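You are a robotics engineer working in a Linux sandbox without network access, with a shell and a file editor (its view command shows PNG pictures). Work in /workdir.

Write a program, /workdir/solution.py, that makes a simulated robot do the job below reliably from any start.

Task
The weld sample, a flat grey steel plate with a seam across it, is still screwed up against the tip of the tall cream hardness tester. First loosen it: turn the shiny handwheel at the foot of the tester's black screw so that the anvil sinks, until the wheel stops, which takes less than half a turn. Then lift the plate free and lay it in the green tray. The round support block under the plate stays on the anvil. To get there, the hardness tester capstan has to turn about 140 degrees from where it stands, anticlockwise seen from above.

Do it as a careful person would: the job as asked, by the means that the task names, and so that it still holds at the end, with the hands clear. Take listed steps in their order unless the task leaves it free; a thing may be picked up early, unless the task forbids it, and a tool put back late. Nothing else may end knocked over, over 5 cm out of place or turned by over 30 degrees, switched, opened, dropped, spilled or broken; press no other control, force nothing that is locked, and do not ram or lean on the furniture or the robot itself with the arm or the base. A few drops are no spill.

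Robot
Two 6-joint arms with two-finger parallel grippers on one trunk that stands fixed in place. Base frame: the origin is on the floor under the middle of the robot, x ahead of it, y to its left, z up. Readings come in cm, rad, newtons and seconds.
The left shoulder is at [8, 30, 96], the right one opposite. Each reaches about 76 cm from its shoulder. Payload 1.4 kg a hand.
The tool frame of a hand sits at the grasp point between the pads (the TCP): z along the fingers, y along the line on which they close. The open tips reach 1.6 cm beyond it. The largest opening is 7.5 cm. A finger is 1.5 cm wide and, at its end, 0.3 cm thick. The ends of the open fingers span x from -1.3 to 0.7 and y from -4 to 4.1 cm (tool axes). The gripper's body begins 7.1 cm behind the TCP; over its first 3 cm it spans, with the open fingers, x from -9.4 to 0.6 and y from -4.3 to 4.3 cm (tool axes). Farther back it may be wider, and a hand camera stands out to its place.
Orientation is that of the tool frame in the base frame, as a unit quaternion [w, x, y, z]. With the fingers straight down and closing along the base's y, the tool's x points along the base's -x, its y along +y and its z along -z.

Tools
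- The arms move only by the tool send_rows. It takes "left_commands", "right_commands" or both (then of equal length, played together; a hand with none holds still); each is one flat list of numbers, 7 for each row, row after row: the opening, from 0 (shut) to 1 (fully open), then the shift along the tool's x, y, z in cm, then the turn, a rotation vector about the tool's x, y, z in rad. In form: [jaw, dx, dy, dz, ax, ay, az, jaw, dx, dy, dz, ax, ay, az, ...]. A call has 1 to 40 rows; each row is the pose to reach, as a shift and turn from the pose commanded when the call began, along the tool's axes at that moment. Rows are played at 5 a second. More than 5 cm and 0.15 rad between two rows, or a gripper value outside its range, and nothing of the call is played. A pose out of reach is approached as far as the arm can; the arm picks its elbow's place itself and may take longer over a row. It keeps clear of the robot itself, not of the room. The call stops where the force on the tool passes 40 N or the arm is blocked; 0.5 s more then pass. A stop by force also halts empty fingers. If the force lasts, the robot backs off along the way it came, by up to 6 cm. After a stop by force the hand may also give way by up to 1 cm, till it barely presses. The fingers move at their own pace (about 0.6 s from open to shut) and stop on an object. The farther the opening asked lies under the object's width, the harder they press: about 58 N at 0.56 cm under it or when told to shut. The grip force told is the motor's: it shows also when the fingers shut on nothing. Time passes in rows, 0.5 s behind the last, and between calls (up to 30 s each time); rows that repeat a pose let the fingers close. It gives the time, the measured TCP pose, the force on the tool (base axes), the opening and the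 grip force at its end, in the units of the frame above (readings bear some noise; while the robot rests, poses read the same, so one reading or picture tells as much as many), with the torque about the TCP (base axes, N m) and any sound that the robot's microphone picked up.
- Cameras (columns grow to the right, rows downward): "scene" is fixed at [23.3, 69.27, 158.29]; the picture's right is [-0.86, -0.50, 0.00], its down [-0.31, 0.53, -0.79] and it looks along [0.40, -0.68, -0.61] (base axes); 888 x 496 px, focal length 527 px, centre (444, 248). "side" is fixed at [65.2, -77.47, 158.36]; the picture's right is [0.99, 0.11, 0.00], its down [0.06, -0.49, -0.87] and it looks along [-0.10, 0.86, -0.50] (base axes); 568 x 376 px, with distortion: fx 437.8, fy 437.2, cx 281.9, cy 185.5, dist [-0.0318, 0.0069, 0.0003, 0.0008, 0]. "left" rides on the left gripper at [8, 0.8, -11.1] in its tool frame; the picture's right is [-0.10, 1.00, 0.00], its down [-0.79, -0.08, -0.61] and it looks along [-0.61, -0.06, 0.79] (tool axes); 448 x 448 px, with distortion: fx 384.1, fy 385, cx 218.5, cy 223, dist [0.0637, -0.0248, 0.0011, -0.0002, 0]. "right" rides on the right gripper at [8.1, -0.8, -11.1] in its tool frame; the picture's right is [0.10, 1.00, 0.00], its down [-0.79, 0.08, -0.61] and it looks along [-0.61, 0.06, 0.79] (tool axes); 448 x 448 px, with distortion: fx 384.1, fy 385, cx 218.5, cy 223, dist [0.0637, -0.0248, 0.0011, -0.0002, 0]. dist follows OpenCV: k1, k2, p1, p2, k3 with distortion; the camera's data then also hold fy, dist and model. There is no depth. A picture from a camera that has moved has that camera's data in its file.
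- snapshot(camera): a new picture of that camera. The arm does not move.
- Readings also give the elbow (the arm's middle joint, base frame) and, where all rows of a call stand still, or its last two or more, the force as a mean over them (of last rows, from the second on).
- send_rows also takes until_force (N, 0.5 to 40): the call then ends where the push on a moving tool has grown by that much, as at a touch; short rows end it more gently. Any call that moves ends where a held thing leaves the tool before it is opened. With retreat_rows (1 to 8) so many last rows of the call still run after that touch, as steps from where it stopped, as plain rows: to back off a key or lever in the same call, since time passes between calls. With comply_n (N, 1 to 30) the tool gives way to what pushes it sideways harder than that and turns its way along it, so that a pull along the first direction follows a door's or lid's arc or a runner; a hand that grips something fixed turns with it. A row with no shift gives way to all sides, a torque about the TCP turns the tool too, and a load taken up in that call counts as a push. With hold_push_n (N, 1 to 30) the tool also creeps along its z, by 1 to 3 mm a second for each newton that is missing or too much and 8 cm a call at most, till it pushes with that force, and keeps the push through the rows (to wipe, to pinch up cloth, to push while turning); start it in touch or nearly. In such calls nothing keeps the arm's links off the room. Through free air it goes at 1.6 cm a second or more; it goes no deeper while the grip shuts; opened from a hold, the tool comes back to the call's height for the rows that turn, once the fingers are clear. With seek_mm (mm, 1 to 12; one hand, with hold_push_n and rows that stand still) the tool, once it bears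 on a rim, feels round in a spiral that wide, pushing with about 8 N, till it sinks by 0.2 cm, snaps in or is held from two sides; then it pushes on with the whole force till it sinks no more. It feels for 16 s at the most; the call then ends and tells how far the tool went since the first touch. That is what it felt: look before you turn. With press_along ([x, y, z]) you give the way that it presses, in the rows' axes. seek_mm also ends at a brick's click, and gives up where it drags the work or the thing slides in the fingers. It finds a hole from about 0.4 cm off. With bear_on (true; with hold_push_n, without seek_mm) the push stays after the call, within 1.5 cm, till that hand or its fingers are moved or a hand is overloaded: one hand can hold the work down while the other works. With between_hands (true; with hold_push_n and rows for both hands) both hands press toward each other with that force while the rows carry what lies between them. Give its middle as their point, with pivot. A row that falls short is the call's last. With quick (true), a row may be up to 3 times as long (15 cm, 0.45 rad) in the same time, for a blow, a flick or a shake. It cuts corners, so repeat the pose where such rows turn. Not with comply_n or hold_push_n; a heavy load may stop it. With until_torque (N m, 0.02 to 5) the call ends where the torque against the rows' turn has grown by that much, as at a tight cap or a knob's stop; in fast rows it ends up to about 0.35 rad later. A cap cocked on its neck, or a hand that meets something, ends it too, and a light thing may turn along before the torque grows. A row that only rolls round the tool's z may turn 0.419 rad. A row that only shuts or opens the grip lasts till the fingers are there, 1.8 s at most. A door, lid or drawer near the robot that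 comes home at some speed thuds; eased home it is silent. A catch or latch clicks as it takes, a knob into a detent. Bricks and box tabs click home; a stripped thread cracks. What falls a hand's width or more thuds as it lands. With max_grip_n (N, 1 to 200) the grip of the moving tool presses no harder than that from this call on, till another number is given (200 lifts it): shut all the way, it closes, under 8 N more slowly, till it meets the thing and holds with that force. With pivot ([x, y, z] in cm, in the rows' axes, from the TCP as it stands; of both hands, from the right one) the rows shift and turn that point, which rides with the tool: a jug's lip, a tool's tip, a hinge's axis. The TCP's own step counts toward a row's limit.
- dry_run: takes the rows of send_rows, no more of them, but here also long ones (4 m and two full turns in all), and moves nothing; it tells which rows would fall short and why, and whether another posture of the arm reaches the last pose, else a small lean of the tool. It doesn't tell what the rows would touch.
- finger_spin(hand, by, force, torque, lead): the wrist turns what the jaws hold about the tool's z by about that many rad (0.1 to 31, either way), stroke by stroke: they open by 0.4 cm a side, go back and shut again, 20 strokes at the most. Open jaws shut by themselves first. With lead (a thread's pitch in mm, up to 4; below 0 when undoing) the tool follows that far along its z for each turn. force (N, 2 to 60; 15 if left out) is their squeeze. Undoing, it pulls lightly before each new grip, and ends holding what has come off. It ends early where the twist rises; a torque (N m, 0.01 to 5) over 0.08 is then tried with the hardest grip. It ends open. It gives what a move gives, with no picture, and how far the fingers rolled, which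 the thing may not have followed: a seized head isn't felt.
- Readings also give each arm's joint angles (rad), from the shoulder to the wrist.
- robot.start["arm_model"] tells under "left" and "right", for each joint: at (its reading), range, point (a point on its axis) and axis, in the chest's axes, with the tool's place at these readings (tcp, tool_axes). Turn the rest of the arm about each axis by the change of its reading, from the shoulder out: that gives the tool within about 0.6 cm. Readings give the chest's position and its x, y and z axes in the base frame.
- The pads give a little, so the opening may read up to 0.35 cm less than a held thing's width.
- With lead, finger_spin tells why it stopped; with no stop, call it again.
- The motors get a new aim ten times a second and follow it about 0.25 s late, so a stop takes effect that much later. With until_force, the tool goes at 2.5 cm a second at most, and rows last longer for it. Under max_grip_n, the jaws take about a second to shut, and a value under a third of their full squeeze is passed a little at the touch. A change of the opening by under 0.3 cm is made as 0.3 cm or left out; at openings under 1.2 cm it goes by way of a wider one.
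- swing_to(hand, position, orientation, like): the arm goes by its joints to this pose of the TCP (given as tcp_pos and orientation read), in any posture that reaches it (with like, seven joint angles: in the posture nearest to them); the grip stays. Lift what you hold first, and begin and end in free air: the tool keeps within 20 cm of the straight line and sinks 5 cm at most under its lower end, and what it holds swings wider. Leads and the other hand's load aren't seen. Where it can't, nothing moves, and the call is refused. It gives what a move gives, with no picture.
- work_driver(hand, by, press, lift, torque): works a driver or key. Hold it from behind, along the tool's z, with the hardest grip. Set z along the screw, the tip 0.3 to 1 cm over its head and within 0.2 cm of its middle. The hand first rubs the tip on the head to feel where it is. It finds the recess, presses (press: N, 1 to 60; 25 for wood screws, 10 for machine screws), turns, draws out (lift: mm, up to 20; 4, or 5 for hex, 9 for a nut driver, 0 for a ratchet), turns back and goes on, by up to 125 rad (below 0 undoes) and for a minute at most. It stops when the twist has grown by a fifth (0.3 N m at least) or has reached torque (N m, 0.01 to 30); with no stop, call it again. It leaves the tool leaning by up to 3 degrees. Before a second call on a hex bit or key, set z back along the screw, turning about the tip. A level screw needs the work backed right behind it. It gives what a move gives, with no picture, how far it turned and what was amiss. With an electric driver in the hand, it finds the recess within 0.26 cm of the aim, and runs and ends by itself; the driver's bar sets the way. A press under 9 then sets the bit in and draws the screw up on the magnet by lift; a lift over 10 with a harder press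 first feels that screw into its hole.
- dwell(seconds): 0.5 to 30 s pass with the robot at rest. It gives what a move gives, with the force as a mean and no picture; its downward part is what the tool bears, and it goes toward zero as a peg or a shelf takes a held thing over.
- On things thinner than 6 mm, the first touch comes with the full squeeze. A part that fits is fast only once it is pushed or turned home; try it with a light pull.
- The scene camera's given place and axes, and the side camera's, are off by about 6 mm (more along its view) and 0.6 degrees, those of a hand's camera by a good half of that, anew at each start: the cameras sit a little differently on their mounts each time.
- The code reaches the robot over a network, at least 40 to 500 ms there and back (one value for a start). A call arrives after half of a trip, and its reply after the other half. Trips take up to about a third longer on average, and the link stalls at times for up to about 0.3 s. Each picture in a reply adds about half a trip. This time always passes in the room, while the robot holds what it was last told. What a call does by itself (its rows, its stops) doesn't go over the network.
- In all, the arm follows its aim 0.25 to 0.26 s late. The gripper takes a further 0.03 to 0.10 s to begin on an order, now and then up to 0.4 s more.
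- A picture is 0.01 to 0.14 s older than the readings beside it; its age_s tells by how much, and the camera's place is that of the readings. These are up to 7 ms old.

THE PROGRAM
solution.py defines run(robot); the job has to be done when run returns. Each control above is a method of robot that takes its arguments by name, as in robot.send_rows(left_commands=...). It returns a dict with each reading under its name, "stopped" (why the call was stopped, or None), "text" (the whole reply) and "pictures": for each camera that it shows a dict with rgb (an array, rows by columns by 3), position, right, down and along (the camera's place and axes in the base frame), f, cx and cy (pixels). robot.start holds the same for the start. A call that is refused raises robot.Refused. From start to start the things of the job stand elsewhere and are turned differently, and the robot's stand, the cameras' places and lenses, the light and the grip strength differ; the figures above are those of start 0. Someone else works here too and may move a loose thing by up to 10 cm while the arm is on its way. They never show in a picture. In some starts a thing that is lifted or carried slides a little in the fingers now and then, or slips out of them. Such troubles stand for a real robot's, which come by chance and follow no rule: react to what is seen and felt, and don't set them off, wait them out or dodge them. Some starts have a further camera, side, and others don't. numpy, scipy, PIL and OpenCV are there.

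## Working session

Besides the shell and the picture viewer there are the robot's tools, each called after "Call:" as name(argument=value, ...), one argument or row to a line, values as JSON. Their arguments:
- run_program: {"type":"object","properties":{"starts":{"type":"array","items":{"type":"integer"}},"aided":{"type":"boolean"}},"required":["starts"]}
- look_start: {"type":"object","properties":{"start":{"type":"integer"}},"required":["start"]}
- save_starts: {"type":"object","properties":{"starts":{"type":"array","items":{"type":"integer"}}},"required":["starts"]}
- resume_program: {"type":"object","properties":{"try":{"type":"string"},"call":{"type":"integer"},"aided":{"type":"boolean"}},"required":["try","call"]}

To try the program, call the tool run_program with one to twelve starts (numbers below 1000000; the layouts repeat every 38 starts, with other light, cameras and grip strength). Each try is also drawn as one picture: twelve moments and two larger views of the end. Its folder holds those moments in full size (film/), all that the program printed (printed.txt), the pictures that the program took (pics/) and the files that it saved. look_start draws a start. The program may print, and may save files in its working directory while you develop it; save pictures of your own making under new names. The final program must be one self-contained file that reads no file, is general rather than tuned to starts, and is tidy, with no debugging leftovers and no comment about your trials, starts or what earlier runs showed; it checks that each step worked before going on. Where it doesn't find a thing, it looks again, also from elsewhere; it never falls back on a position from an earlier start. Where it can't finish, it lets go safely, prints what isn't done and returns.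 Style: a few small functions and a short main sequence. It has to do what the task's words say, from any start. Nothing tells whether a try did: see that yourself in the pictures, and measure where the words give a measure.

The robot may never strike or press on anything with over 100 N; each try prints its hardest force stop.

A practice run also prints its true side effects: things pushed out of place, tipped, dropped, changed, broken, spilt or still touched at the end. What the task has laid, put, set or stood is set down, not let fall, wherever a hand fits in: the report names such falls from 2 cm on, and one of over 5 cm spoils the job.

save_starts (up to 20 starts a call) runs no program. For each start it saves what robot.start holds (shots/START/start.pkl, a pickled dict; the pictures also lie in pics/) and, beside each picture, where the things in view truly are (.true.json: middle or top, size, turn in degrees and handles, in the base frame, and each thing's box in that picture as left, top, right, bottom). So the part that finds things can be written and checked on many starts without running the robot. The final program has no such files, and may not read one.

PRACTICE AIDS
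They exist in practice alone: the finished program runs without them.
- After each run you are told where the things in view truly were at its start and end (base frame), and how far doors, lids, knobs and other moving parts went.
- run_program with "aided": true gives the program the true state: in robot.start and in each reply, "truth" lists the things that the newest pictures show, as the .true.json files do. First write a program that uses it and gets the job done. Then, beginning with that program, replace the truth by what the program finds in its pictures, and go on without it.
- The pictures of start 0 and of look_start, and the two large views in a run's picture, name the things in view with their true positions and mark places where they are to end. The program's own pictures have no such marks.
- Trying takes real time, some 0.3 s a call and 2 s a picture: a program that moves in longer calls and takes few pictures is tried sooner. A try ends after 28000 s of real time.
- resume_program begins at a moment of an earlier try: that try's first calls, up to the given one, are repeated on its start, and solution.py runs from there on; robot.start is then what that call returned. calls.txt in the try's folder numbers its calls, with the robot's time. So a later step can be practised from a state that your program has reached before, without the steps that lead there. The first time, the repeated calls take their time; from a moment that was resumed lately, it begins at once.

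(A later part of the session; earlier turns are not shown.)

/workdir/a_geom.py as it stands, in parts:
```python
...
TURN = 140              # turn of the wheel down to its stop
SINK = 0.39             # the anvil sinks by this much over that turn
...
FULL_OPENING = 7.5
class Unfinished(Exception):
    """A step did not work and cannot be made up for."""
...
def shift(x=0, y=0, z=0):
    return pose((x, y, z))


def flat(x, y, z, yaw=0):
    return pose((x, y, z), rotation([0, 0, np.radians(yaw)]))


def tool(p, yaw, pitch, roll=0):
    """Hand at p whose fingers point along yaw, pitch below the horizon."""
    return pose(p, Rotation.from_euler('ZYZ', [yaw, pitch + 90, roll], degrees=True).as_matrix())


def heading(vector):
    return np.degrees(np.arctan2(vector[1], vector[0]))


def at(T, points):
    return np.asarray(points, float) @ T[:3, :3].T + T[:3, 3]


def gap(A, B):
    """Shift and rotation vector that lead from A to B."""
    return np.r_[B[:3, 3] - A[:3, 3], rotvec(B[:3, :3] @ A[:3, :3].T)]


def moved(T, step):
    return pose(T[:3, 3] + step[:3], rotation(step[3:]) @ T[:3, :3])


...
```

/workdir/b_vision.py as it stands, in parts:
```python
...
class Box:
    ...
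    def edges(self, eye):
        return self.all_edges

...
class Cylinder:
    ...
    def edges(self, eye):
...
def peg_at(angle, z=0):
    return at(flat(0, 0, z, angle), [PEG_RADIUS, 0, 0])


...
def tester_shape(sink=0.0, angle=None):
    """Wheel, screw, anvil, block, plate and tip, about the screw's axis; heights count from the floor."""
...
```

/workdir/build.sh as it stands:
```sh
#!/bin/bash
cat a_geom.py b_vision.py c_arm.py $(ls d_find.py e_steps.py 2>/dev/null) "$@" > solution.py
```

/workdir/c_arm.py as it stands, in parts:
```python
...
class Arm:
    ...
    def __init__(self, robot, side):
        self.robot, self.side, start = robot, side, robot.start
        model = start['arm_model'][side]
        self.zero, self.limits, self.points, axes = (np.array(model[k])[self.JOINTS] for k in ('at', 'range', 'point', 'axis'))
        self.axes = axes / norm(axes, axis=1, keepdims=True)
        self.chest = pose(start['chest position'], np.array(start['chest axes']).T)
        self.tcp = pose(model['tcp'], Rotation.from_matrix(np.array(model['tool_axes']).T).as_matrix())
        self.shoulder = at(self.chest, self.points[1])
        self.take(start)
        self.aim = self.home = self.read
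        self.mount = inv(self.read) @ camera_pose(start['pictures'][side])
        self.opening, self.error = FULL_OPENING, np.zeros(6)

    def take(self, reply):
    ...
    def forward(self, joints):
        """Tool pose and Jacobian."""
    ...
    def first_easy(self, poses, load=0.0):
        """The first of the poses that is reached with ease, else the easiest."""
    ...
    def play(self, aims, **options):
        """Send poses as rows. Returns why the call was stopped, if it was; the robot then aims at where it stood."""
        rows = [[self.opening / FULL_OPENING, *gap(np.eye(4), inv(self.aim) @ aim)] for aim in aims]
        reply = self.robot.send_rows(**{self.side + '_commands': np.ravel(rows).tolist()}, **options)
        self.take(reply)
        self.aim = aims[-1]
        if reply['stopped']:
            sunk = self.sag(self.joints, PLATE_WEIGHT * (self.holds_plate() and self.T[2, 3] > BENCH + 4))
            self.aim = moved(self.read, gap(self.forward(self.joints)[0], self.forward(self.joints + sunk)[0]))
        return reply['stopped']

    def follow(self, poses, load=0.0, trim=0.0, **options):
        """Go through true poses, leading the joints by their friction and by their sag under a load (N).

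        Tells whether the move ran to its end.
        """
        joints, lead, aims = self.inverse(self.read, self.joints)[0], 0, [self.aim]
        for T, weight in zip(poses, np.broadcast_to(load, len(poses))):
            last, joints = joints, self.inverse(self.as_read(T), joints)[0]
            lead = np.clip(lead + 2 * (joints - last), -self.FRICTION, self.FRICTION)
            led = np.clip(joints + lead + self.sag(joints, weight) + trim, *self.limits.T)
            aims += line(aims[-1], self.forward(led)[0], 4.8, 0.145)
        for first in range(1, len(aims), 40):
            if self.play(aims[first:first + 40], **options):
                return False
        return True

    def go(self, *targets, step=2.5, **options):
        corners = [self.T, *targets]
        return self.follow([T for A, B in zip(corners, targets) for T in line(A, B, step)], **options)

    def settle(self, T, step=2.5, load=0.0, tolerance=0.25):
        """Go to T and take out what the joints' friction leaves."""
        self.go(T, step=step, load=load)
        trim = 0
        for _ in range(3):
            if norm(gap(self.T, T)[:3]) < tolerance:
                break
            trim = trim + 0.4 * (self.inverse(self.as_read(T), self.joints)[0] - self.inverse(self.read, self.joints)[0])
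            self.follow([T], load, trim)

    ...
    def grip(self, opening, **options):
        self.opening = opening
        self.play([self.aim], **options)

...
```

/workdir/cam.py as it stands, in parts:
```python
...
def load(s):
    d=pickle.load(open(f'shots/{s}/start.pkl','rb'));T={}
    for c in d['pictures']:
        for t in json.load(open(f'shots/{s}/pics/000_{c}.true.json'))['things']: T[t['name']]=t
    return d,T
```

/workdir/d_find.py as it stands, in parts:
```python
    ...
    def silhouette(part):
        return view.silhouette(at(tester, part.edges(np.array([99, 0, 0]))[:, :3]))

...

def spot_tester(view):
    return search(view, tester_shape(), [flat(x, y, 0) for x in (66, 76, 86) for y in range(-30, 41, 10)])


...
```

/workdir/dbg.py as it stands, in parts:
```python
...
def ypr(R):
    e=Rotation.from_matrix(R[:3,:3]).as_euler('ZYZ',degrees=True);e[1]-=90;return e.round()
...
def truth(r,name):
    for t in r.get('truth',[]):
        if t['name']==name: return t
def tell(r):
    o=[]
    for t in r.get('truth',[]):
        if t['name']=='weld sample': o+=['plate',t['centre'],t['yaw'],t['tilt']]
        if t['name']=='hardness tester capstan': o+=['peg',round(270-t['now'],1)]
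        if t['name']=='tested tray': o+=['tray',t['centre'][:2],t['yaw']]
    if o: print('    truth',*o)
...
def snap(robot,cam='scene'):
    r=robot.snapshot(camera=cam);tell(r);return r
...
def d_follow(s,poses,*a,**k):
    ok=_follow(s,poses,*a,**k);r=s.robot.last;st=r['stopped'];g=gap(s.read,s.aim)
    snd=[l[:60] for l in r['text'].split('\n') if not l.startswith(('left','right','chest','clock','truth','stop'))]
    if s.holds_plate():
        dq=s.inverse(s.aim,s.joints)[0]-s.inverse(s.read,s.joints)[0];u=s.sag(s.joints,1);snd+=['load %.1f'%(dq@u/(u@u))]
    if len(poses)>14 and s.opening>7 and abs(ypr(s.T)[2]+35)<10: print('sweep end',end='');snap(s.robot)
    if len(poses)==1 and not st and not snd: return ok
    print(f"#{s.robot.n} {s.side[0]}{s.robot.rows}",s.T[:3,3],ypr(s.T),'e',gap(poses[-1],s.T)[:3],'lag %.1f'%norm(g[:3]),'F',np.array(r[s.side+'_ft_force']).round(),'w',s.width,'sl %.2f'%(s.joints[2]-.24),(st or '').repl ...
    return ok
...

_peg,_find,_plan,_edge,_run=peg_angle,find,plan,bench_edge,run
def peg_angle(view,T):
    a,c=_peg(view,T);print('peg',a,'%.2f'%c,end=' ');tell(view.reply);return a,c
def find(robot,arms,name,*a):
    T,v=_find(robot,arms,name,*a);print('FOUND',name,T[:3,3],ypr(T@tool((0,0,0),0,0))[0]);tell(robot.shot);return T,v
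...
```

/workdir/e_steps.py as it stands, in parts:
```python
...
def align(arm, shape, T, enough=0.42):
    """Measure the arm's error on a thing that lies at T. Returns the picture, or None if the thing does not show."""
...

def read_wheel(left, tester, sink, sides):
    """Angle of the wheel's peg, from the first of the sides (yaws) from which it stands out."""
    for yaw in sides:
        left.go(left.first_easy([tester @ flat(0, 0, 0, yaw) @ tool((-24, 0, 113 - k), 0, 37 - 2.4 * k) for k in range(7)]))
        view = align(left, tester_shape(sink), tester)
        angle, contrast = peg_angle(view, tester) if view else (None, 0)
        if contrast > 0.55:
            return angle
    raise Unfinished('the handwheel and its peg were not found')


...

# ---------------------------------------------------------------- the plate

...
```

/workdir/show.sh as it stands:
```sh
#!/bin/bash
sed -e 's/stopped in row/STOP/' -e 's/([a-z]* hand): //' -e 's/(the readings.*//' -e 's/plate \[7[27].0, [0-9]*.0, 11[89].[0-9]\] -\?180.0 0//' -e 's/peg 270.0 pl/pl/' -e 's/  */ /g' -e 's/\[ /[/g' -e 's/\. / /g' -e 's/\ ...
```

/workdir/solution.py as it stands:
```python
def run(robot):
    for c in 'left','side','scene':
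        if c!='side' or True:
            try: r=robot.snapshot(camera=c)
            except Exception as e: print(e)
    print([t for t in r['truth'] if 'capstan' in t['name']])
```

```bash
cd /workdir && cp e_steps.py e_steps_v2.py && python3 - <<'EOF'
import re
s=open('e_steps.py').read()
a=s.index('def read_wheel'); b=s.index('# ---------------------------------------------------------------- the plate')
new='''def read_wheel(left, tester, sink, angles):
    """Which of the angles the wheel's peg stands at. It takes views from two sides, as the screw may hide it from one."""
    contrasts = []
    for yaw in -5, -33, 12, -20:
        left.go(left.first_easy([tester @ flat(0, 0, 0, yaw) @ tool((-24, 0, 113 - k), 0, 37 - 2.4 * k) for k in range(7)]))
        view = align(left, tester_shape(sink), tester)
        if view:
            contrasts.append(peg_contrast(view, tester, angles))
            if len(contrasts) > 1 and sum(contrasts).max() > 0.7:
                return angles[sum(contrasts).argmax()]
    raise Unfinished('the handwheel and its peg were not found')


def sweep_peg(left, tester, angle):
    """Wipe the peg across the front of the screw with the pad of the open left finger.

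    The hand is rolled so that its camera clears the tester's foot.
    """
    def pad_at(side):
        return tester @ flat(0, 0, 0, -25) @ tool((-5.1, side, 103.2), 0, 0, -35) @ shift(-0.6, -FULL_OPENING / 2)

    first = pad_at(peg_at(angle + 25)[1] + 2.6)
    left.go(shift(z=2) @ first @ shift(z=-9))
    align(left, tester_shape(0, angle), tester)
    left.settle(first, step=1.5, tolerance=0.5)
    left.go(pad_at(-7.5), step=0.5)
    left.leave(shift(y=1.5) @ left.T, shift(y=1.5, z=2) @ left.T @ shift(z=-8))


def push_peg(left, tester, angle, stop):
    """Push the peg on round with the notch between the fingertips, till the wheel's stop is felt."""
    straight = heading(-at(inv(tester), left.shoulder))

    def behind(angle, distance):
        return tester @ tool(peg_at(angle, 103.6), straight + 0.2 * (angle - stop), 2, -35) @ shift(0.3, 0, -2.4 - distance)

    left.go(shift(z=4) @ behind(angle, 9))
    align(left, tester_shape(SINK, angle), tester)
    left.grip(1.5)
    left.settle(behind(angle, 3.5), tolerance=0.4)
    align(left, tester_shape(SINK, angle), tester)
    left.settle(behind(angle, 2), tolerance=0.3)
    if left.go(*[behind(a, -1) for a in np.linspace(angle, stop - 15, 10)], step=0.7):
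        left.follow([behind(stop, -depth) for depth in np.arange(0, 2.5, 0.4)], until_force=20)
    left.leave(left.T @ shift(z=-6), shift(-4, 0, 3) @ left.T @ shift(z=-6))
    left.grip(FULL_OPENING)


def loosen(left, tester):
    """Turn the wheel down to its stop, and look after each stroke how far it has got."""
    start = angle = read_wheel(left, tester, 0, np.arange(100, 170))
    stop = start + TURN
    for _ in range(7):
        pushed = angle > 182
        if pushed:
            push_peg(left, tester, min(angle, stop - 15), stop)
        else:
            sweep_peg(left, tester, angle)
        angle = read_wheel(left, tester, SINK, np.arange(start - 5, stop + 7))
        if pushed and angle > stop - 7:
            return
    raise Unfinished(f'the handwheel turned only {angle - start} degrees and is not at its stop')


'''
open('e_steps.py','w').write(s[:a]+new+s[b:])

s=open('d_find.py').read()
a=s.index('def peg_angle'); b=s.index('def spot_tester')
new='''def peg_contrast(view, tester, angles):
    """For each angle of the wheel, how much darker the place of the black peg's upper end is than what lies beside and above it."""
    def covered(radius, bottom, top, axis=(0, 0)):
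        return view.silhouette(at(tester, Cylinder(radius, bottom, top, axis).edges(np.array([99, 0, 0]))[:, :3])) > 0

    light, contrasts = np.log(view.rgb.astype(np.float32).mean(-1) + 10), np.zeros(len(angles))
    clear = (view.free > 0) & ~covered(1.95, 101, 112)
    for k, angle in enumerate(angles):
        axis = peg_at(angle)[:2]
        end = covered(0.6, 103.3, 105, axis)
        beside = covered(0.95, 103.3, 105, axis) & ~covered(0.7, 101, 106.5, axis)
        above = covered(0.65, 105, 105.6, axis) & ~covered(0.7, 101, 105.15, axis)
        shades = [light[clear & region] for region in (end, beside, above)]
        if all(map(len, shades)):
            contrasts[k] = ((shades[1].mean() + shades[2].mean()) / 2 - shades[0].mean()) * len(shades[0]) / end.sum()
    return contrasts


'''
open('d_find.py','w').write(s[:a]+new+s[b:])

s=open('c_arm.py').read()
s=s.replace("""        self.opening, self.error = FULL_OPENING, np.zeros(6)
""","""        self.opening, self.error, self.aim_known = FULL_OPENING, np.zeros(6), True
""")
s=s.replace("""self.forward(self.joints + sunk)[0]))
        return reply['stopped']""","""self.forward(self.joints + sunk)[0]))
            self.aim_known = False
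        return reply['stopped']""")
s=s.replace("""                return False
        return True
""","""                return False
        if not (self.aim_known or np.any(load)):
            self.aim, self.aim_known = moved(self.aim, gap(self.forward(joints)[0], self.read)), True
        return True
""")
s=s.replace("""    def settle(""","""    def leave(self, *targets):
        \"\"\"Back out from between things, and more slowly if that is stopped.\"\"\"
        if not any(self.go(*targets, step=step) for step in (1, 0.5, 0.3)):
            raise Unfinished(f'the {self.side} hand is caught')

    def settle(""")
s=s.replace("the robot then aims at where it stood.","the robot then aims at about where it stood.")
open('c_arm.py','w').write(s)

s=open('dbg.py').read()
s=s.replace("_peg,_find,_plan,_edge,_run=peg_angle,find","_peg,_find,_plan,_edge,_run=peg_contrast,find")
s=s.replace("""def peg_angle(view,T):
    a,c=_peg(view,T);print('peg',a,'%.2f'%c,end=' ');tell(view.reply);return a,c
""","""def peg_contrast(view,T,A):
    c=_peg(view,T,A);print('  view',A[c.argmax()],'%.2f'%c.max());return c
_rw=read_wheel
def read_wheel(left,*a):
    r=_rw(left,*a);t=truth(left.robot.shot,'hardness tester capstan');print('PEG',r,'true',t and round(270-t['now'],1));return r
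""")
s=s.replace("    if len(poses)>14 and s.opening>7 and abs(ypr(s.T)[2]+35)<10: print('sweep end',end='');snap(s.robot)\n","")
open('dbg.py','w').write(s)
EOF
./build.sh dbg.py && python3 -c "
import ast;ast.parse(open('solution.py').read())" && python3 - <<'EOF'
import json,glob,pickle
for k in range(20):
    f=glob.glob(f'/workdir/shots/{k}/pics/*scene*.true.json') or glob.glob(f'/workdir/shots/{k}/*.true.json')
    d=json.load(open(f[0])); d=d if isinstance(d,list) else d.get('things',d)
    g={t['name']:t for t in d}
    st=pickle.load(open(f'/workdir/shots/{k}/start.pkl','rb'))
    print(k,g['hardness tester anvil'].get('centre'),g['tested tray']['centre'],g['tested tray']['yaw'],'side' in st['pictures'],st['chest position'])
EOF
```

```text
0 [79.2, 20.0, 108.3] [59.8, -6.0, 89.0] -23.0 True [0.01, 0.01, 95.99]Traceback (most recent call last):
  File "<stdin>", line 7, in <module>
KeyError: 'hardness tester anvil'
```

```bash
cd /workdir && python3 - <<'EOF'
import json,glob,pickle
for k in range(20):
    g={}
    for f in glob.glob(f'/workdir/shots/{k}/**/*.true.json',recursive=True):
        d=json.load(open(f)); d=d if isinstance(d,list) else d.get('things',d)
        g.update({t['name']:t for t in d})
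    st=pickle.load(open(f'/workdir/shots/{k}/start.pkl','rb'))
    print(k,g['weld sample']['centre'][:2],g['tested tray']['centre'][:2],g['tested tray']['yaw'],'side' in st['pictures'],st['chest position'])
EOF
```

```text
0 [77.0, 20.0] [59.8, -6.0] -23.0 True [0.01, 0.01, 95.99]
1 [72.0, 5.0] [56.9, -39.2] 179.0 True [0.01, -0.01, 96.01]
2 [72.0, 5.0] [56.9, -36.8] 179.0 True [-0.01, -0.0, 96.01]
3 [72.0, 25.0] [56.9, -19.6] 179.0 True [0.01, -0.01, 96.0]
4 [72.0, 5.0] [51.9, -28.0] -78.0 True [-0.0, -0.0, 95.99]
5 [77.0, 20.0] [56.1, -13.7] 90.0 True [0.0, -0.0, 96.01]
6 [72.0, 5.0] [56.9, -35.3] 179.0 True [0.0, 0.02, 96.01]
7 [72.0, 5.0] [56.9, -31.8] 179.0 True [-0.01, 0.0, 96.0]
8 [72.0, 15.0] [56.9, -19.6] 179.0 True [0.01, 0.01, 96.01]
9 [77.0, 20.0] [61.9, -26.9] 179.0 True [-0.01, 0.01, 96.01]
10 [72.0, 20.0] [53.6, -15.9] 87.0 True [0.01, 0.02, 96.0]
11 [72.0, 5.0] [55.1, -22.4] 91.0 True [0.0, 0.0, 96.0]
12 [77.0, 20.0] [61.9, -14.8] 179.0 True [-0.01, 0.0, 96.0]
13 [77.0, 25.0] [61.9, -20.6] 179.0 True [0.0, 0.0, 96.01]
14 [77.0, 20.0] [61.9, -20.2] 179.0 True [-0.0, -0.01, 96.0]
15 [77.0, 20.0] [61.9, -20.1] 179.0 True [0.0, -0.0, 95.98]
16 [72.0, 5.0] [56.9, -29.0] 179.0 True [0.01, -0.01, 95.99]
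17 [77.0, 20.0] [61.9, -23.4] 179.0 True [-0.01, -0.01, 96.01]
18 [72.0, 5.0] [53.5, -24.2] 179.0 True [0.01, 0.01, 96.0]
19 [72.0, 5.0] [56.9, -32.9] 179.0 True [-0.01, -0.0, 96.0]
```

Call:
run_program(
  starts=[51,39,50,0,2,3],
  aided=true,
)

```text
start 51: the program ran to its end; ended at 172 s after 103 calls; force stops 0; side effects: none; picture: runs/019_start51/film.png
truly, at the start (base frame, cm): hardness tester capstan middle [79.1, 25.1, 100.2], turned to 140.4 degrees (shut 0.0, open 1260.0); weld sample middle [77.0, 25.0, 119.2], turned -180.0 degrees; tested tray inside top [61.9, -20.6, 86.4], turned 179.0 degrees; spring plunger middle [61.2, -30.4, 87.8], turned -90.0 degrees; blue plunger pin middle [61.2, -30.4, 90.4], slid to -0.0 (shut 0.0, open 1.8); spring plunger middle [61.2, -37.4, 87.8], turned -90.0 degrees; red plunger pin middle [61.2, -37.4, 90.4], slid to -0.0 (shut 0.0, open 1.8); tested tray middle [61.9, -20.6, 89.0], turned 179.0 degrees; spring plunger middle [61.2, -44.4, 87.8], turned -90.0 degrees; yellow plunger pin middle [61.2, -44.4, 90.4], slid to -0.0 (shut 0.0, open 1.8); rubber test block middle [61.2, -52.0, 87.2], turned -90.0 degrees; hardness test block middle [69.7, -11.4, 87.5], turned -90.0 degrees; hardness test block middle [78.2, -11.4, 87.5], turned -90.0 degrees; rubber test block middle [61.2, -67.0, 87.2], turned -90.0 degrees; hardness tester anvil middle [79.2, 25.0, 108.3], slid to 0.39 (shut 0.0, open 3.5)
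truly, at the end (base frame, cm): hardness tester capstan middle [79.2, 24.9, 100.2], turned to -0.0 degrees (shut 0.0, open 1260.0); weld sample middle [61.5, -21.4, 87.2], turned 179.0 degrees; tested tray inside top [61.9, -20.9, 86.4], turned 180.0 degrees; red plunger pin middle [61.2, -37.4, 90.4], slid to -0.0 (shut 0.0, open 1.8); blue plunger pin middle [61.2, -30.4, 90.4], slid to -0.0 (shut 0.0, open 1.8); yellow plunger pin middle [61.2, -44.4, 90.4], slid to -0.0 (shut 0.0, open 1.8); spring plunger middle [61.2, -37.4, 87.8], turned -90.0 degrees; spring plunger middle [61.2, -30.4, 87.8], turned -90.0 degrees; spring plunger middle [61.2, -44.4, 87.8], turned -90.0 degrees; rubber test block middle [61.2, -52.0, 87.2], turned -90.0 degrees; tested tray middle [61.9, -20.9, 89.0], turned 180.0 degrees; rubber test block middle [61.2, -59.5, 87.2], turned -90.0 degrees; rubber test block middle [61.2, -67.0, 87.2], turned -90.0 degrees
truly, parts that move: hardness tester capstan turns from 0 (shut) to 1260 (open) degrees: 140.4 at the start, -0 to 140.4 on the way, -0 at the end; blue plunger pin slides from 0 (shut) to 18 (open) mm: -0 at the start, -0 to -0 on the way, -0 at the end; red plunger pin slides from 0 (shut) to 18 (open) mm: -0 at the start, -0 to -0 on the way, -0 at the end; yellow plunger pin slides from 0 (shut) to 18 (open) mm: -0 at the start, -0 to -0 on the way, -0 at the end; hardness tester anvil slides from 0 (shut) to 35 (open) mm: 3.9 at the start, -0 to 3.9 on the way, -0 at the end; hardness tester indenter slides from 0 (shut) to 6 (open) mm: -0 at the start, -0 to -0 on the way, -0 at the end; hardness tester power button slides from 0 (shut) to 3 (open) mm: -0 at the start, -0 to -0 on the way, -0 at the end; hardness tester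 start button slides from 0 (shut) to 3 (open) mm: -0 at the start, -0 to -0 on the way, -0 at the end

start 39: the program ran to its end; ended at 163 s after 83 calls; force stops 0; side effects: none; picture: runs/019_start39/film.png
truly, at the start (base frame, cm): hardness tester capstan middle [74.1, 5.1, 100.2], turned to 140.4 degrees (shut 0.0, open 1260.0); weld sample middle [72.0, 5.0, 119.2], turned -180.0 degrees; tested tray inside top [56.9, -39.2, 86.4], turned 179.0 degrees; tested tray middle [56.9, -39.2, 89.0], turned 179.0 degrees; hardness test block middle [64.7, -30.0, 87.5], turned -90.0 degrees; spring plunger middle [56.2, -49.0, 87.8], turned -90.0 degrees; blue plunger pin middle [56.2, -49.0, 90.4], slid to -0.0 (shut 0.0, open 1.8); spring plunger middle [56.2, -56.0, 87.8], turned -90.0 degrees; red plunger pin middle [56.2, -56.0, 90.4], slid to -0.0 (shut 0.0, open 1.8); hardness test block middle [73.2, -30.0, 87.5], turned -90.0 degrees; spring plunger middle [56.2, -63.0, 87.8], turned -90.0 degrees; yellow plunger pin middle [56.2, -63.0, 90.4], slid to -0.0 (shut 0.0, open 1.8)
truly, at the end (base frame, cm): hardness tester capstan middle [74.2, 4.9, 100.2], turned to -0.0 degrees (shut 0.0, open 1260.0); weld sample middle [57.2, -39.0, 87.2], turned 179.0 degrees; tested tray inside top [56.9, -39.2, 86.4], turned 179.0 degrees; tested tray middle [56.9, -39.2, 89.0], turned 179.0 degrees; blue plunger pin middle [56.2, -49.0, 90.4], slid to -0.0 (shut 0.0, open 1.8); spring plunger middle [56.2, -49.0, 87.8], turned -90.0 degrees; red plunger pin middle [56.2, -56.0, 90.4], slid to -0.0 (shut 0.0, open 1.8); spring plunger middle [56.2, -56.0, 87.8], turned -90.0 degrees; hardness test block middle [64.7, -30.0,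 87.5], turned -90.0 degrees; yellow plunger pin middle [56.2, -63.0, 90.4], slid to -0.0 (shut 0.0, open 1.8); spring plunger middle [56.2, -63.0, 87.8], turned -90.0 degrees; hardness test block middle [73.2, -30.0, 87.5], turned -90.0 degrees; rubber test block middle [56.2, -72.0, 87.2], turned -90.0 degrees
truly, parts that move: hardness tester capstan turns from 0 (shut) to 1260 (open) degrees: 140.4 at the start, -0 to 140.4 on the way, -0 at the end; blue plunger pin slides from 0 (shut) to 18 (open) mm: -0 at the start, -0 to -0 on the way, -0 at the end; red plunger pin slides from 0 (shut) to 18 (open) mm: -0 at the start, -0 to -0 on the way, -0 at the end; yellow plunger pin slides from 0 (shut) to 18 (open) mm: -0 at the start, -0 to -0 on the way, -0 at the end; hardness tester anvil slides from 0 (shut) to 35 (open) mm: 3.9 at the start, -0 to 3.9 on the way, -0 at the end; hardness tester power button slides from 0 (shut) to 3 (open) mm: -0 at the start, -0 to -0 on the way, -0 at the end; hardness tester start button slides from 0 (shut) to 3 (open) mm: -0 at the start, -0 to -0 on the way, -0 at the end; hardness tester indenter slides from 0 (shut) to 6 (open) mm: -0 at the start, -0 to -0 on the way, -0 at the end

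start 50: the program ran to its end; ended at 160 s after 103 calls; force stops 0; side effects: none; picture: runs/019_start50/film.png
truly, at the start (base frame, cm): hardness tester capstan middle [79.1, 20.1, 100.2], turned to 140.4 degrees (shut 0.0, open 1260.0); weld sample middle [77.0, 20.0, 119.2], turned -180.0 degrees; tested tray inside top [61.9, -14.8, 86.4], turned 179.0 degrees; spring plunger middle [61.2, -31.6, 87.8], turned -90.0 degrees; red plunger pin middle [61.2, -31.6, 90.4], slid to -0.0 (shut 0.0, open 1.8); spring plunger middle [61.2, -24.6, 87.8], turned -90.0 degrees; blue plunger pin middle [61.2, -24.6, 90.4], slid to -0.0 (shut 0.0, open 1.8); spring plunger middle [61.2, -38.6, 87.8], turned -90.0 degrees; yellow plunger pin middle [61.2, -38.6, 90.4], slid to -0.0 (shut 0.0, open 1.8); tested tray middle [61.9, -14.8, 89.0], turned 179.0 degrees; rubber test block middle [61.2, -57.0, 87.2], turned -90.0 degrees; hardness test block middle [69.7, -5.6, 87.5], turned -90.0 degrees; rubber test block middle [61.2, -64.5, 87.2], turned -90.0 degrees
truly, at the end (base frame, cm): hardness tester capstan middle [79.2, 19.9, 100.2], turned to 4.2 degrees (shut 0.0, open 1260.0); weld sample middle [62.8, -15.6, 87.2], turned 178.0 degrees; tested tray inside top [61.7, -15.4, 86.4], turned -178.0 degrees; red plunger pin middle [61.2, -31.6, 90.4], slid to -0.0 (shut 0.0, open 1.8); yellow plunger pin middle [61.2, -38.6, 90.4], slid to -0.0 (shut 0.0, open 1.8); spring plunger middle [61.2, -31.6, 87.8], turned -90.0 degrees; spring plunger middle [61.2, -38.6, 87.8], turned -90.0 degrees; blue plunger pin middle [61.2, -24.6, 90.4], slid to -0.0 (shut 0.0, open 1.8); spring plunger middle [61.2, -24.6, 87.8], turned -90.0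 degrees; tested tray middle [61.7, -15.4, 89.0], turned -178.0 degrees; rubber test block middle [61.2, -57.0, 87.2], turned -90.0 degrees; rubber test block middle [61.2, -64.5, 87.2], turned -90.0 degrees
truly, parts that move: hardness tester capstan turns from 0 (shut) to 1260 (open) degrees: 140.4 at the start, -0 to 140.4 on the way, 4.2 at the end; red plunger pin slides from 0 (shut) to 18 (open) mm: -0 at the start, -0 to -0 on the way, -0 at the end; blue plunger pin slides from 0 (shut) to 18 (open) mm: -0 at the start, -0 to -0 on the way, -0 at the end; yellow plunger pin slides from 0 (shut) to 18 (open) mm: -0 at the start, -0 to -0 on the way, -0 at the end; hardness tester power button slides from 0 (shut) to 3 (open) mm: -0 at the start, -0 to -0 on the way, -0 at the end; hardness tester anvil slides from 0 (shut) to 35 (open) mm: 3.9 at the start, -0 to 3.9 on the way, 0.1 at the end; hardness tester indenter slides from 0 (shut) to 6 (open) mm: -0 at the start, -0 to -0 on the way, -0 at the end; hardness tester start button slides from 0 (shut) to 3 (open) mm: -0 at the start, -0 to -0 on the way, -0 at the end

start 0: the program ran to its end; ended at 143 s after 87 calls; force stops 1, the hardest at 40 N; side effects: none; picture: runs/019_start0/film.png
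truly, at the start (base frame, cm): hardness tester capstan middle [79.1, 20.1, 100.2], turned to 140.4 degrees (shut 0.0, open 1260.0); weld sample middle [77.0, 20.0, 119.2], turned -180.0 degrees; tested tray inside top [59.8, -6.0, 86.4], turned -23.0 degrees; spring plunger middle [65.8, -33.0, 87.8], turned -90.0 degrees; yellow plunger pin middle [65.8, -33.0, 90.4], slid to -0.0 (shut 0.0, open 1.8); spring plunger middle [65.8, -26.0, 87.8], turned -90.0 degrees; red plunger pin middle [65.8, -26.0, 90.4], slid to -0.0 (shut 0.0, open 1.8); spring plunger middle [65.8, -19.0, 87.8], turned -90.0 degrees; blue plunger pin middle [65.8, -19.0, 90.4], slid to -0.0 (shut 0.0, open 1.8); tested tray middle [59.8, -6.0, 89.0], turned -23.0 degrees; rubber test block middle [61.2, -57.0, 87.2], turned -90.0 degrees; rubber test block middle [61.2, -64.5, 87.2], turned -90.0 degrees; hardness tester anvil middle [79.2, 20.0, 108.3], slid to 0.39 (shut 0.0, open 3.5)
truly, at the end (base frame, cm): hardness tester capstan middle [79.2, 19.9, 100.2], turned to -0.0 degrees (shut 0.0, open 1260.0); weld sample middle [60.5, -6.5, 87.2], turned 145.0 degrees; tested tray inside top [59.9, -5.5, 86.4], turned -25.0 degrees; yellow plunger pin middle [65.8, -33.0, 90.4], slid to -0.0 (shut 0.0, open 1.8); spring plunger middle [65.8, -33.0, 87.8], turned -90.0 degrees; red plunger pin middle [65.8, -26.0, 90.4], slid to -0.0 (shut 0.0, open 1.8); spring plunger middle [65.8, -26.0, 87.8], turned -90.0 degrees; rubber test block middle [61.2, -57.0, 87.2], turned -90.0 degrees; blue plunger pin middle [65.8, -19.0, 90.4], slid to -0.0 (shut 0.0, open 1.8); spring plunger middle [65.8, -19.0, 87.8], turned -90.0 degrees; rubber test block middle [61.2, -64.5, 87.2], turned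 -90.0 degrees; tested tray middle [59.9, -5.5, 89.0], turned -25.0 degrees
truly, parts that move: hardness tester capstan turns from 0 (shut) to 1260 (open) degrees: 140.4 at the start, -0 to 140.4 on the way, -0 at the end; yellow plunger pin slides from 0 (shut) to 18 (open) mm: -0 at the start, -0 to -0 on the way, -0 at the end; red plunger pin slides from 0 (shut) to 18 (open) mm: -0 at the start, -0 to -0 on the way, -0 at the end; blue plunger pin slides from 0 (shut) to 18 (open) mm: -0 at the start, -0 to -0 on the way, -0 at the end; hardness tester anvil slides from 0 (shut) to 35 (open) mm: 3.9 at the start, -0 to 3.9 on the way, -0 at the end; hardness tester indenter slides from 0 (shut) to 6 (open) mm: -0 at the start, -0 to -0 on the way, -0 at the end; hardness tester power button slides from 0 (shut) to 3 (open) mm: -0 at the start, -0 to -0 on the way, -0 at the end; hardness tester start button slides from 0 (shut) to 3 (open) mm: -0 at the start, -0 to -0 on the way, -0 at the end

start 2: the program ran to its end; ended at 196 s after 114 calls; force stops 1, the hardest at 40 N; side effects: none; picture: runs/019_start2/film.png
truly, at the start (base frame, cm): hardness tester capstan middle [74.1, 5.1, 100.2], turned to 140.4 degrees (shut 0.0, open 1260.0); weld sample middle [72.0, 5.0, 119.2], turned -180.0 degrees; tested tray inside top [56.9, -36.8, 86.4], turned 179.0 degrees; tested tray middle [56.9, -36.8, 89.0], turned 179.0 degrees; spring plunger middle [56.2, -46.6, 87.8], turned -90.0 degrees; blue plunger pin middle [56.2, -46.6, 90.4], slid to -0.0 (shut 0.0, open 1.8); hardness test block middle [64.7, -27.6, 87.5], turned -90.0 degrees; spring plunger middle [56.2, -53.6, 87.8], turned -90.0 degrees; red plunger pin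 middle [56.2, -53.6, 90.4], slid to -0.0 (shut 0.0, open 1.8); hardness test block middle [73.2, -27.6, 87.5], turned -90.0 degrees; spring plunger middle [56.2, -60.6, 87.8], turned -90.0 degrees; yellow plunger pin middle [56.2, -60.6, 90.4], slid to -0.0 (shut 0.0, open 1.8); spring tester power button middle [78.4, -42.8, 107.5], slid to -0.0 (shut 0.0, open 0.3)
truly, at the end (base frame, cm): hardness tester capstan middle [74.2, 4.9, 100.2], turned to -0.0 degrees (shut 0.0, open 1260.0); weld sample middle [56.8, -1.3, 86.8], turned 175.0 degrees; tested tray inside top [56.9, -36.8, 86.4], turned 179.0 degrees; tested tray middle [56.9, -36.8, 89.0], turned 179.0 degrees; blue plunger pin middle [56.2, -46.6, 90.4], slid to -0.0 (shut 0.0, open 1.8); spring plunger middle [56.2, -46.6, 87.8], turned -90.0 degrees; red plunger pin middle [56.2, -53.6, 90.4], slid to -0.0 (shut 0.0, open 1.8); spring plunger middle [56.2, -53.6, 87.8], turned -90.0 degrees; hardness test block middle [64.7, -27.6, 87.5], turned -90.0 degrees; yellow plunger pin middle [56.2, -60.6, 90.4], slid to -0.0 (shut 0.0, open 1.8); spring plunger middle [56.2, -60.6, 87.8], turned -90.0 degrees; hardness test block middle [73.2, -27.6, 87.5], turned -90.0 degrees; spring tester power button middle [78.4, -42.8, 107.5], slid to -0.0 (shut 0.0, open 0.3)
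truly, parts that move: hardness tester capstan turns from 0 (shut) to 1260 (open) degrees: 140.4 at the start, -0 to 140.4 on the way, -0 at the end; blue plunger pin slides from 0 (shut) to 18 (open) mm: -0 at the start, -0 to -0 on the way, -0 at the end; red plunger pin slides from 0 (shut) to 18 (open) mm: -0 at the start, -0 to -0 on the way, -0 at the end; yellow plunger pin slides from 0 (shut) to 18 (open) mm: -0 at the start, -0 to -0 on the way, -0 at the end; spring tester power button slides from 0 (shut) to 3 (open) mm: -0 at the start, -0 to -0 on the way, -0 at the end; hardness tester anvil slides from 0 (shut) to 35 (open) mm: 3.9 at the start, -0 to 3.9 on the way, -0 at the end; hardness tester power button slides from 0 (shut) to 3 (open) mm: -0 at the start, -0 to -0 on the way, -0 at the end; hardness tester indenter slides from 0 (shut) to 6 (open) mm: -0 at the start, -0 to -0 on the way, -0 at the end

start 3: the program ran to its end; ended at 219 s after 122 calls; force stops 1, the hardest at 44 N; side effects: none; picture: runs/019_start3/film.png
truly, at the start (base frame, cm): hardness tester capstan middle [74.1, 25.1, 100.2], turned to 140.4 degrees (shut 0.0, open 1260.0); weld sample middle [72.0, 25.0, 119.2], turned -180.0 degrees; tested tray inside top [56.9, -19.6, 86.4], turned 179.0 degrees; spring plunger middle [56.2, -29.4, 87.8], turned -90.0 degrees; blue plunger pin middle [56.2, -29.4, 90.4], slid to -0.0 (shut 0.0, open 1.8); spring plunger middle [56.2, -36.4, 87.8], turned -90.0 degrees; red plunger pin middle [56.2, -36.4, 90.4], slid to -0.0 (shut 0.0, open 1.8); tested tray middle [56.9, -19.6, 89.0], turned 179.0 degrees; rubber test block middle [56.2, -52.0, 87.2], turned -90.0 degrees; hardness test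 block middle [64.7, -10.4, 87.5], turned -90.0 degrees; rubber test block middle [56.2, -59.5, 87.2], turned -90.0 degrees; hardness test block middle [73.2, -10.4, 87.5], turned -90.0 degrees; hardness tester anvil middle [74.2, 25.0, 108.3], slid to 0.39 (shut 0.0, open 3.5); rubber test block middle [56.2, -67.0, 87.2], turned -90.0 degrees; spring tester zero button middle [78.4, -27.0, 107.8], slid to -0.0 (shut 0.0, open 0.3); spring tester power button middle [78.4, -22.8, 107.5], slid to -0.0 (shut 0.0, open 0.3)
truly, at the end (base frame, cm): hardness tester capstan middle [74.2, 24.9, 100.2], turned to -0.0 degrees (shut 0.0, open 1260.0); weld sample middle [57.5, -20.2, 87.2], turned -180.0 degrees; tested tray inside top [56.8, -19.9, 86.4], turned -180.0 degrees; red plunger pin middle [56.2, -36.4, 90.4], slid to -0.0 (shut 0.0, open 1.8); blue plunger pin middle [56.2, -29.4, 90.4], slid to -0.0 (shut 0.0, open 1.8); yellow plunger pin middle [56.2, -43.4, 90.4], slid to -0.0 (shut 0.0, open 1.8); spring plunger middle [56.2, -36.4, 87.8], turned -90.0 degrees; spring plunger middle [56.2, -29.4, 87.8], turned -90.0 degrees; spring plunger middle [56.2, -43.4, 87.8], turned -90.0 degrees; tested tray middle [56.8, -19.9, 89.0], turned -180.0 degrees; rubber test block middle [56.2, -52.0, 87.2], turned -90.0 degrees; rubber test block middle [56.2, -59.5, 87.2], turned -90.0 degrees; rubber test block middle [56.2, -67.0, 87.2], turned -90.0 degrees; hardness tester anvil middle [74.2, 25.0, 107.9], slid to -0.0 (shut 0.0, open 3.5); hardness test block middle [64.7, -10.4, 87.5], turned -90.0 degrees; hardness test block middle [74.2, 25.0, 116.5], turned -180.0 degrees
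truly, parts that move: hardness tester capstan turns from 0 (shut) to 1260 (open) degrees: 140.4 at the start, -0 to 140.4 on the way, -0 at the end; blue plunger pin slides from 0 (shut) to 18 (open) mm: -0 at the start, -0 to -0 on the way, -0 at the end; red plunger pin slides from 0 (shut) to 18 (open) mm: -0 at the start, -0 to -0 on the way, -0 at the end; hardness tester anvil slides from 0 (shut) to 35 (open) mm: 3.9 at the start, -0 to 3.9 on the way, -0 at the end; spring tester zero button slides from 0 (shut) to 3 (open) mm: -0 at the start, -0 to -0 on the way, -0 at the end; spring tester power button slides from 0 (shut) to 3 (open) mm: -0 at the start, -0 to -0 on the way, -0 at the end; hardness tester power button slides from 0 (shut) to 3 (open) mm: -0 at the start, -0 to -0 on the way, -0 at the end; hardness tester indenter slides from 0 (shut) to 6 (open) mm: -0 at the start, -0 to -0 on the way, -0 at the end
```

```bash
cd /workdir; for r in 51 39 50 0 2 3; do echo "== $r"; grep -E "^PEG|  view|STOP|Not done" runs/019_start$r/printed.txt | cut -c1-110 | tr '\n' ';' ; echo; done; ./show.sh 019_start2 150 | sed -n '/FOUND tray/,$p'
```

```text
== 51
  view 129 0.91;  view 129 0.34;PEG 129 true 129.6;  view 204 0.86;  view 200 1.00;PEG 202 true 204.2;#24 l7 [ 76.7  18.4 103.2] [ -5.   5. -35.] e [-1.8 -0.  -0.2] lag 0.0 F [2. 0. 2.] w 1.46 sl 0.82 STOP 6 (lef;  view 246 0.83;  view 271 1.11;PEG 271 true 270.0;#64 r23 [ 56.5  -8.6 102.4] [ 6. 37. 11.] e [ 4.  12.3  4.2] lag 0.0 F [-5. -3. -2.] w 0.0 sl 0.82 STOP 16 (ri;
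== 39
  view 131 0.93;  view 118 0.28;PEG 129 true 129.6;  view 201 0.82;  view 196 1.00;PEG 200 true 200.3;#24 l7 [ 71.5   2.4 103.8] [-20.   3. -35.] e [-2.7  0.2  0.5] lag 0.0 F [ 2. -1.  1.] w 1.49 sl 0.72 STOP 3 (;  view 242 0.77;  view 269 1.19;PEG 269 true 270.0;
== 50
  view 130 0.89;  view 122 0.22;PEG 130 true 129.6;  view 200 0.91;  view 205 1.02;PEG 200 true 201.3;  view 231 0.79;  view 209 1.16;PEG 231 true 235.0;#41 l7 [ 75.6  15.6 102.6] [ -9.   7. -34.] e [-3.4  0.2 -0.7] lag 0.0 F [-9.  2. -2.] w 1.45 sl 0.39 STOP 3 (;  view 244 0.89;  view 265 1.17;PEG 265 true 265.7;#62 l40 [ 55.7   6.  111.1] [  2. -18. -10.] e [ 0.4  3.  24.7] lag 0.0 F [-1. -0.  0.] w 0.0 sl 1.56 STOP 25 ;
== 0
  view 129 0.97;  view 123 0.35;PEG 129 true 129.6;  view 198 0.62;  view 198 0.92;PEG 198 true 198.0;#25 l7 [ 76.6  14.5 103.8] [-11.   7. -35.] e [-3.4  0.3  0.5] lag 0.0 F [-1.  1.  1.] w 1.51 sl 0.70 STOP 4 (;  view 242 0.79;  view 268 1.22;PEG 268 true 270.0;
== 2
  view 129 1.01;  view 128 0.27;PEG 129 true 129.6;  view 204 0.91;  view 200 0.92;PEG 204 true 203.9;#24 l7 [ 69.1  -2.1 103.8] [-24.   2. -35.] e [-2.4  0.6  0.5] lag 0.0 F [1. 0. 0.] w 1.46 sl 0.74 STOP 3 (lef;  view 239 0.78;  view 268 1.15;PEG 270 true 270.0;#91 r32 [ 56.4  -2.1 103.1] [ 5. 41. 12.] e [ 9.1 35.1  4.9] lag 0.0 F [1. 0. 1.] w 0.0 sl 0.53 STOP 9 (right);Not done: the plate was not found;
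== 3
  view 130 1.07;  view 124 0.30;PEG 130 true 129.6;  view 201 0.92;  view 202 0.88;PEG 201 true 201.4;#24 l7 [ 70.9  18.4 103.7] [-12.   6. -36.] e [-4.2  0.6  0.3] lag 0.0 F [1. 1. 0.] w 1.52 sl 1.11 STOP 2 (lef;  view 240 0.85;  view 275 1.24;PEG 275 true 270.0;#81 r31 [55.  11.9 98.2] [18. 34.  7.] e [ 5.7 32.5 -0. ] lag 0.0 F [-2. -3. -2.] w 0.0 sl 0.66 STOP 7 (right);#113 r1 [ 60.1 -20.5  93.9] [-1. 34.  3.] e [2.4 0.4 4.2] lag 0.0 F [-1. -1. -2.] w 4.99 sl 1.48 STOP 1 (right;
FOUND tray [55.8 -37.3 86 ] -1.0
 truth peg 270.0 tray [56.9, -36.8] 179.0
PLAN right 60 [49.9 -9 ] 0
#32 l11 [56.5 2.9 119.3] [0 -12 0] e [-0.2 -0.1 0.4] lag 0.5 F [-4 4 -2] w 7.5 sl 1.24 
#33 fit 0.68 [-0.7 0.9 -0.1] [0.1 1.2 0 ]
#34 l2 [61.3 3.3 119.5] [1 -12 -0] e [0.1 0.3 0.6] lag 1.0 F [-8 4 -3] w 7.5 sl 1.04 
#36 fit 0.60 [0.5 -0.1 0.2] [0.2 -1.7 -0.4]
#41 l8 [68.3 3.3 119.7] [0 -12 -0] e [0.1 0.3 0.8] lag 1.2 F [-12 5 -4] w 7.5 sl 0.49 
#45 grip 0 5.97 58.1 
#47 l1 [49.2 -9.3 87.7] [0 -3 -1] e [0.1 -0.3 1.3] lag 1.5 F [-1 1 2] w 5.97 sl 1.47 load -1.0
 truth plate [52.9, -7.1, 87.4] 180.0 7 tray [56.9, -36.8] 179.0
#49 grip 7.5 7.47 0.0 
#50 l7 [42.1 -9 100.4] [-0 -1 0] e [-0 0.1 0 ] lag 0.4 F [4 -4 -2] w 7.47 sl 1.68 
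#51 l19 [33.7 36.1 102.9] [10 84 10] e [-0.1 0.2 0.3] lag 0.5 F [-7 -3 -5] w 7.47 sl 1.08 
#52 r12 [42.8 -9.2 103.7] [-0 60 -0] e [0.3 0.1 -0.5] lag 0.5 F [-6 -6 -5] w 7.5 sl 0.99 
#53 r4 [45.2 -9.6 95.2] [0 61 -0] e [0.2 -0.2 -0.6] lag 0.3 F [1 2 4] w 7.5 sl 1.25 
#56 fit 0.74 [1.2 1.9 -0.7] [1.1 -2 -1.8]
#57 r3 [48 -9.7 90.1] [-2 61 -1] e [-0 -0.4 -0.6] lag 0.4 F [-8 -4 -0] w 7.5 sl 1.25 
#59 fit 0.47 [-1.3 -2.8 4.6] [-0.5 -2.1 -1.5]
#60 grip 6.35 6.4 0.0 
#61 r8 [48.2 -9.4 97.4] [0 61 -0] e [0.2 -0.1 -0.6] lag 1.4 F [-1 -0 -3] w 6.4 sl 1.00 
#62 grip 7.5 7.5 0.1 
#63 r11 [46.9 -36.5 100.8] [-9 68 -0] e [0 -0.5 -0.2] lag 0.3 F [-2 0 0] w 7.5 sl 1.10 
#64 match 0.95 [-0.3 -0.8] 4.8 truth plate [56.3, -2.3, 86.8] 179.0 0 tray [56.9, -36.8] 179.0
#65 r6 [33.5 -36.1 102.2] [-167 89 -166] e [-0.2 -0 -0.2] lag 0.5 F [7 -1 3] w 7.5 sl 1.24 
FOUND tray [55.8 -37.2 86 ] -0.0
 truth plate [56.3, -2.3, 86.8] 179.0 0 tray [56.9, -36.8] 179.0
#69 l7 [42.2 24 110.5] [-2 64 -3] e [0.2 0.1 0.5] lag 0.7 F [-6 3 -4] w 7.47 sl 0.69 
#71 l8 [42.2 5.7 110.6] [-14 56 -16] e [0.2 -0.3 0.6] lag 0.7 F [-5 4 -6] w 7.47 sl 0.57 
#73 l13 [33.3 36 102.6] [7 85 7] e [-0.5 0.1 0 ] lag 0.7 F [-2 -1 -2] w 7.47 sl 1.09 
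#74 r7 [42.1 -23.9 109.6] [-1 71 -0] e [0.1 0.2 -0.4] lag 0.3 F [-6 -2 -7] w 7.5 sl 0.75 
FOUND plate [55.4 -2.9 86 ] -3.0
 truth plate [56.3, -2.3, 86.8] 179.0 0 tray [56.9, -36.8] 179.0
PLAN right 55 [55.4 -2.9] -3
#76 r10 [46.4 -2.2 103.1] [-3 55 0] e [0.2 0.2 -0.3] lag 0.4 F [-7 -8 -5] w 7.5 sl 0.60 
#77 r4 [49.3 -3 94.6] [-4 56 -1] e [0.2 -0.4 -0.7] lag 0.3 F [-2 -1 2] w 7.5 sl 0.87 
#80 fit 0.82 [-0 -1.6 -0.2] [0.3 4.4 3 ]
#81 r3 [52.9 -3 90 ] [-3 55 1] e [0.4 -0.2 -0.4] lag 0.3 F [-7 -5 -2] w 7.5 sl 0.77 
#84 fit 0.81 [0.1 0.4 0 ] [0.3 -0.3 -0 ]
#89 r6 [54.3 -3.1 87.9] [-3 55 0] e [0.1 -0.2 0.6] lag 0.9 F [-9 -5 2] w 7.5 sl 0.73 
#90 grip 0 5.98 57.4 
#91 r32 [56.4 -2.1 103.1] [5 41 12] e [9.1 35.1 4.9] lag 0.0 F [1 0 1] w 0.0 sl 0.53 STOP 9 (right): the held thing left the tool; the commanded pose 
 truth plate [56.8, -1.3, 86.8] 175.0 0 tray [56.9, -36.8] 179.0
#93 grip 6.35 6.39 0.1 
#95 grip 7.5 7.49 0.0 
#96 r15 [46.6 -36.1 101 ] [-8 68 1] e [-0.3 -0.2 0.1] lag 0.4 F [-9 2 -4] w 7.49 sl 0.91 
#97 match 0.97 [0.4 -0 ] -4.5 truth plate [56.8, -1.3, 86.8] 175.0 0 tray [56.9, -36.8] 179.0
#98 r6 [33.3 -36.2 102.4] [-18 82 -18] e [-0.4 -0.1 -0.1] lag 0.3 F [6 -2 4] w 7.49 sl 1.23 
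FOUND tray [55.8 -37.3 86 ] -0.0
 truth plate [56.8, -1.3, 86.8] 175.0 0 tray [56.9, -36.8] 179.0
#102 l7 [42.2 23.7 110.8] [-2 63 -3] e [0.2 -0.2 0.8] lag 1.0 F [2 1 2] w 7.47 sl 0.67 
#104 l8 [42.1 5.8 110.9] [-14 56 -16] e [0.1 -0.2 0.9] lag 1.1 F [-5 4 -5] w 7.47 sl 0.56 
#106 l13 [33.5 35.9 102.9] [6 84 6] e [-0.3 0 0.4] lag 1.1 F [2 1 2] w 7.47 sl 1.08 
#107 r7 [41.8 -24 110 ] [2 65 2] e [-0.2 0.1 0 ] lag 0.3 F [-2 -1 -2] w 7.49 sl 0.76 
#109 r8 [42 -5.8 109.8] [14 57 15] e [-0 0.2 -0.2] lag 0.4 F [-7 -6 -7] w 7.49 sl 0.62 
#111 r13 [33.3 -36.2 102 ] [-18 82 -18] e [-0.4 -0.1 -0.4] lag 0.3 F [-2 1 -1] w 7.49 sl 1.24 
Not done: the plate was not found
 truth plate [56.8, -1.3, 86.8] 175.0 0 tray [56.9, -36.8] 179.0
 
```

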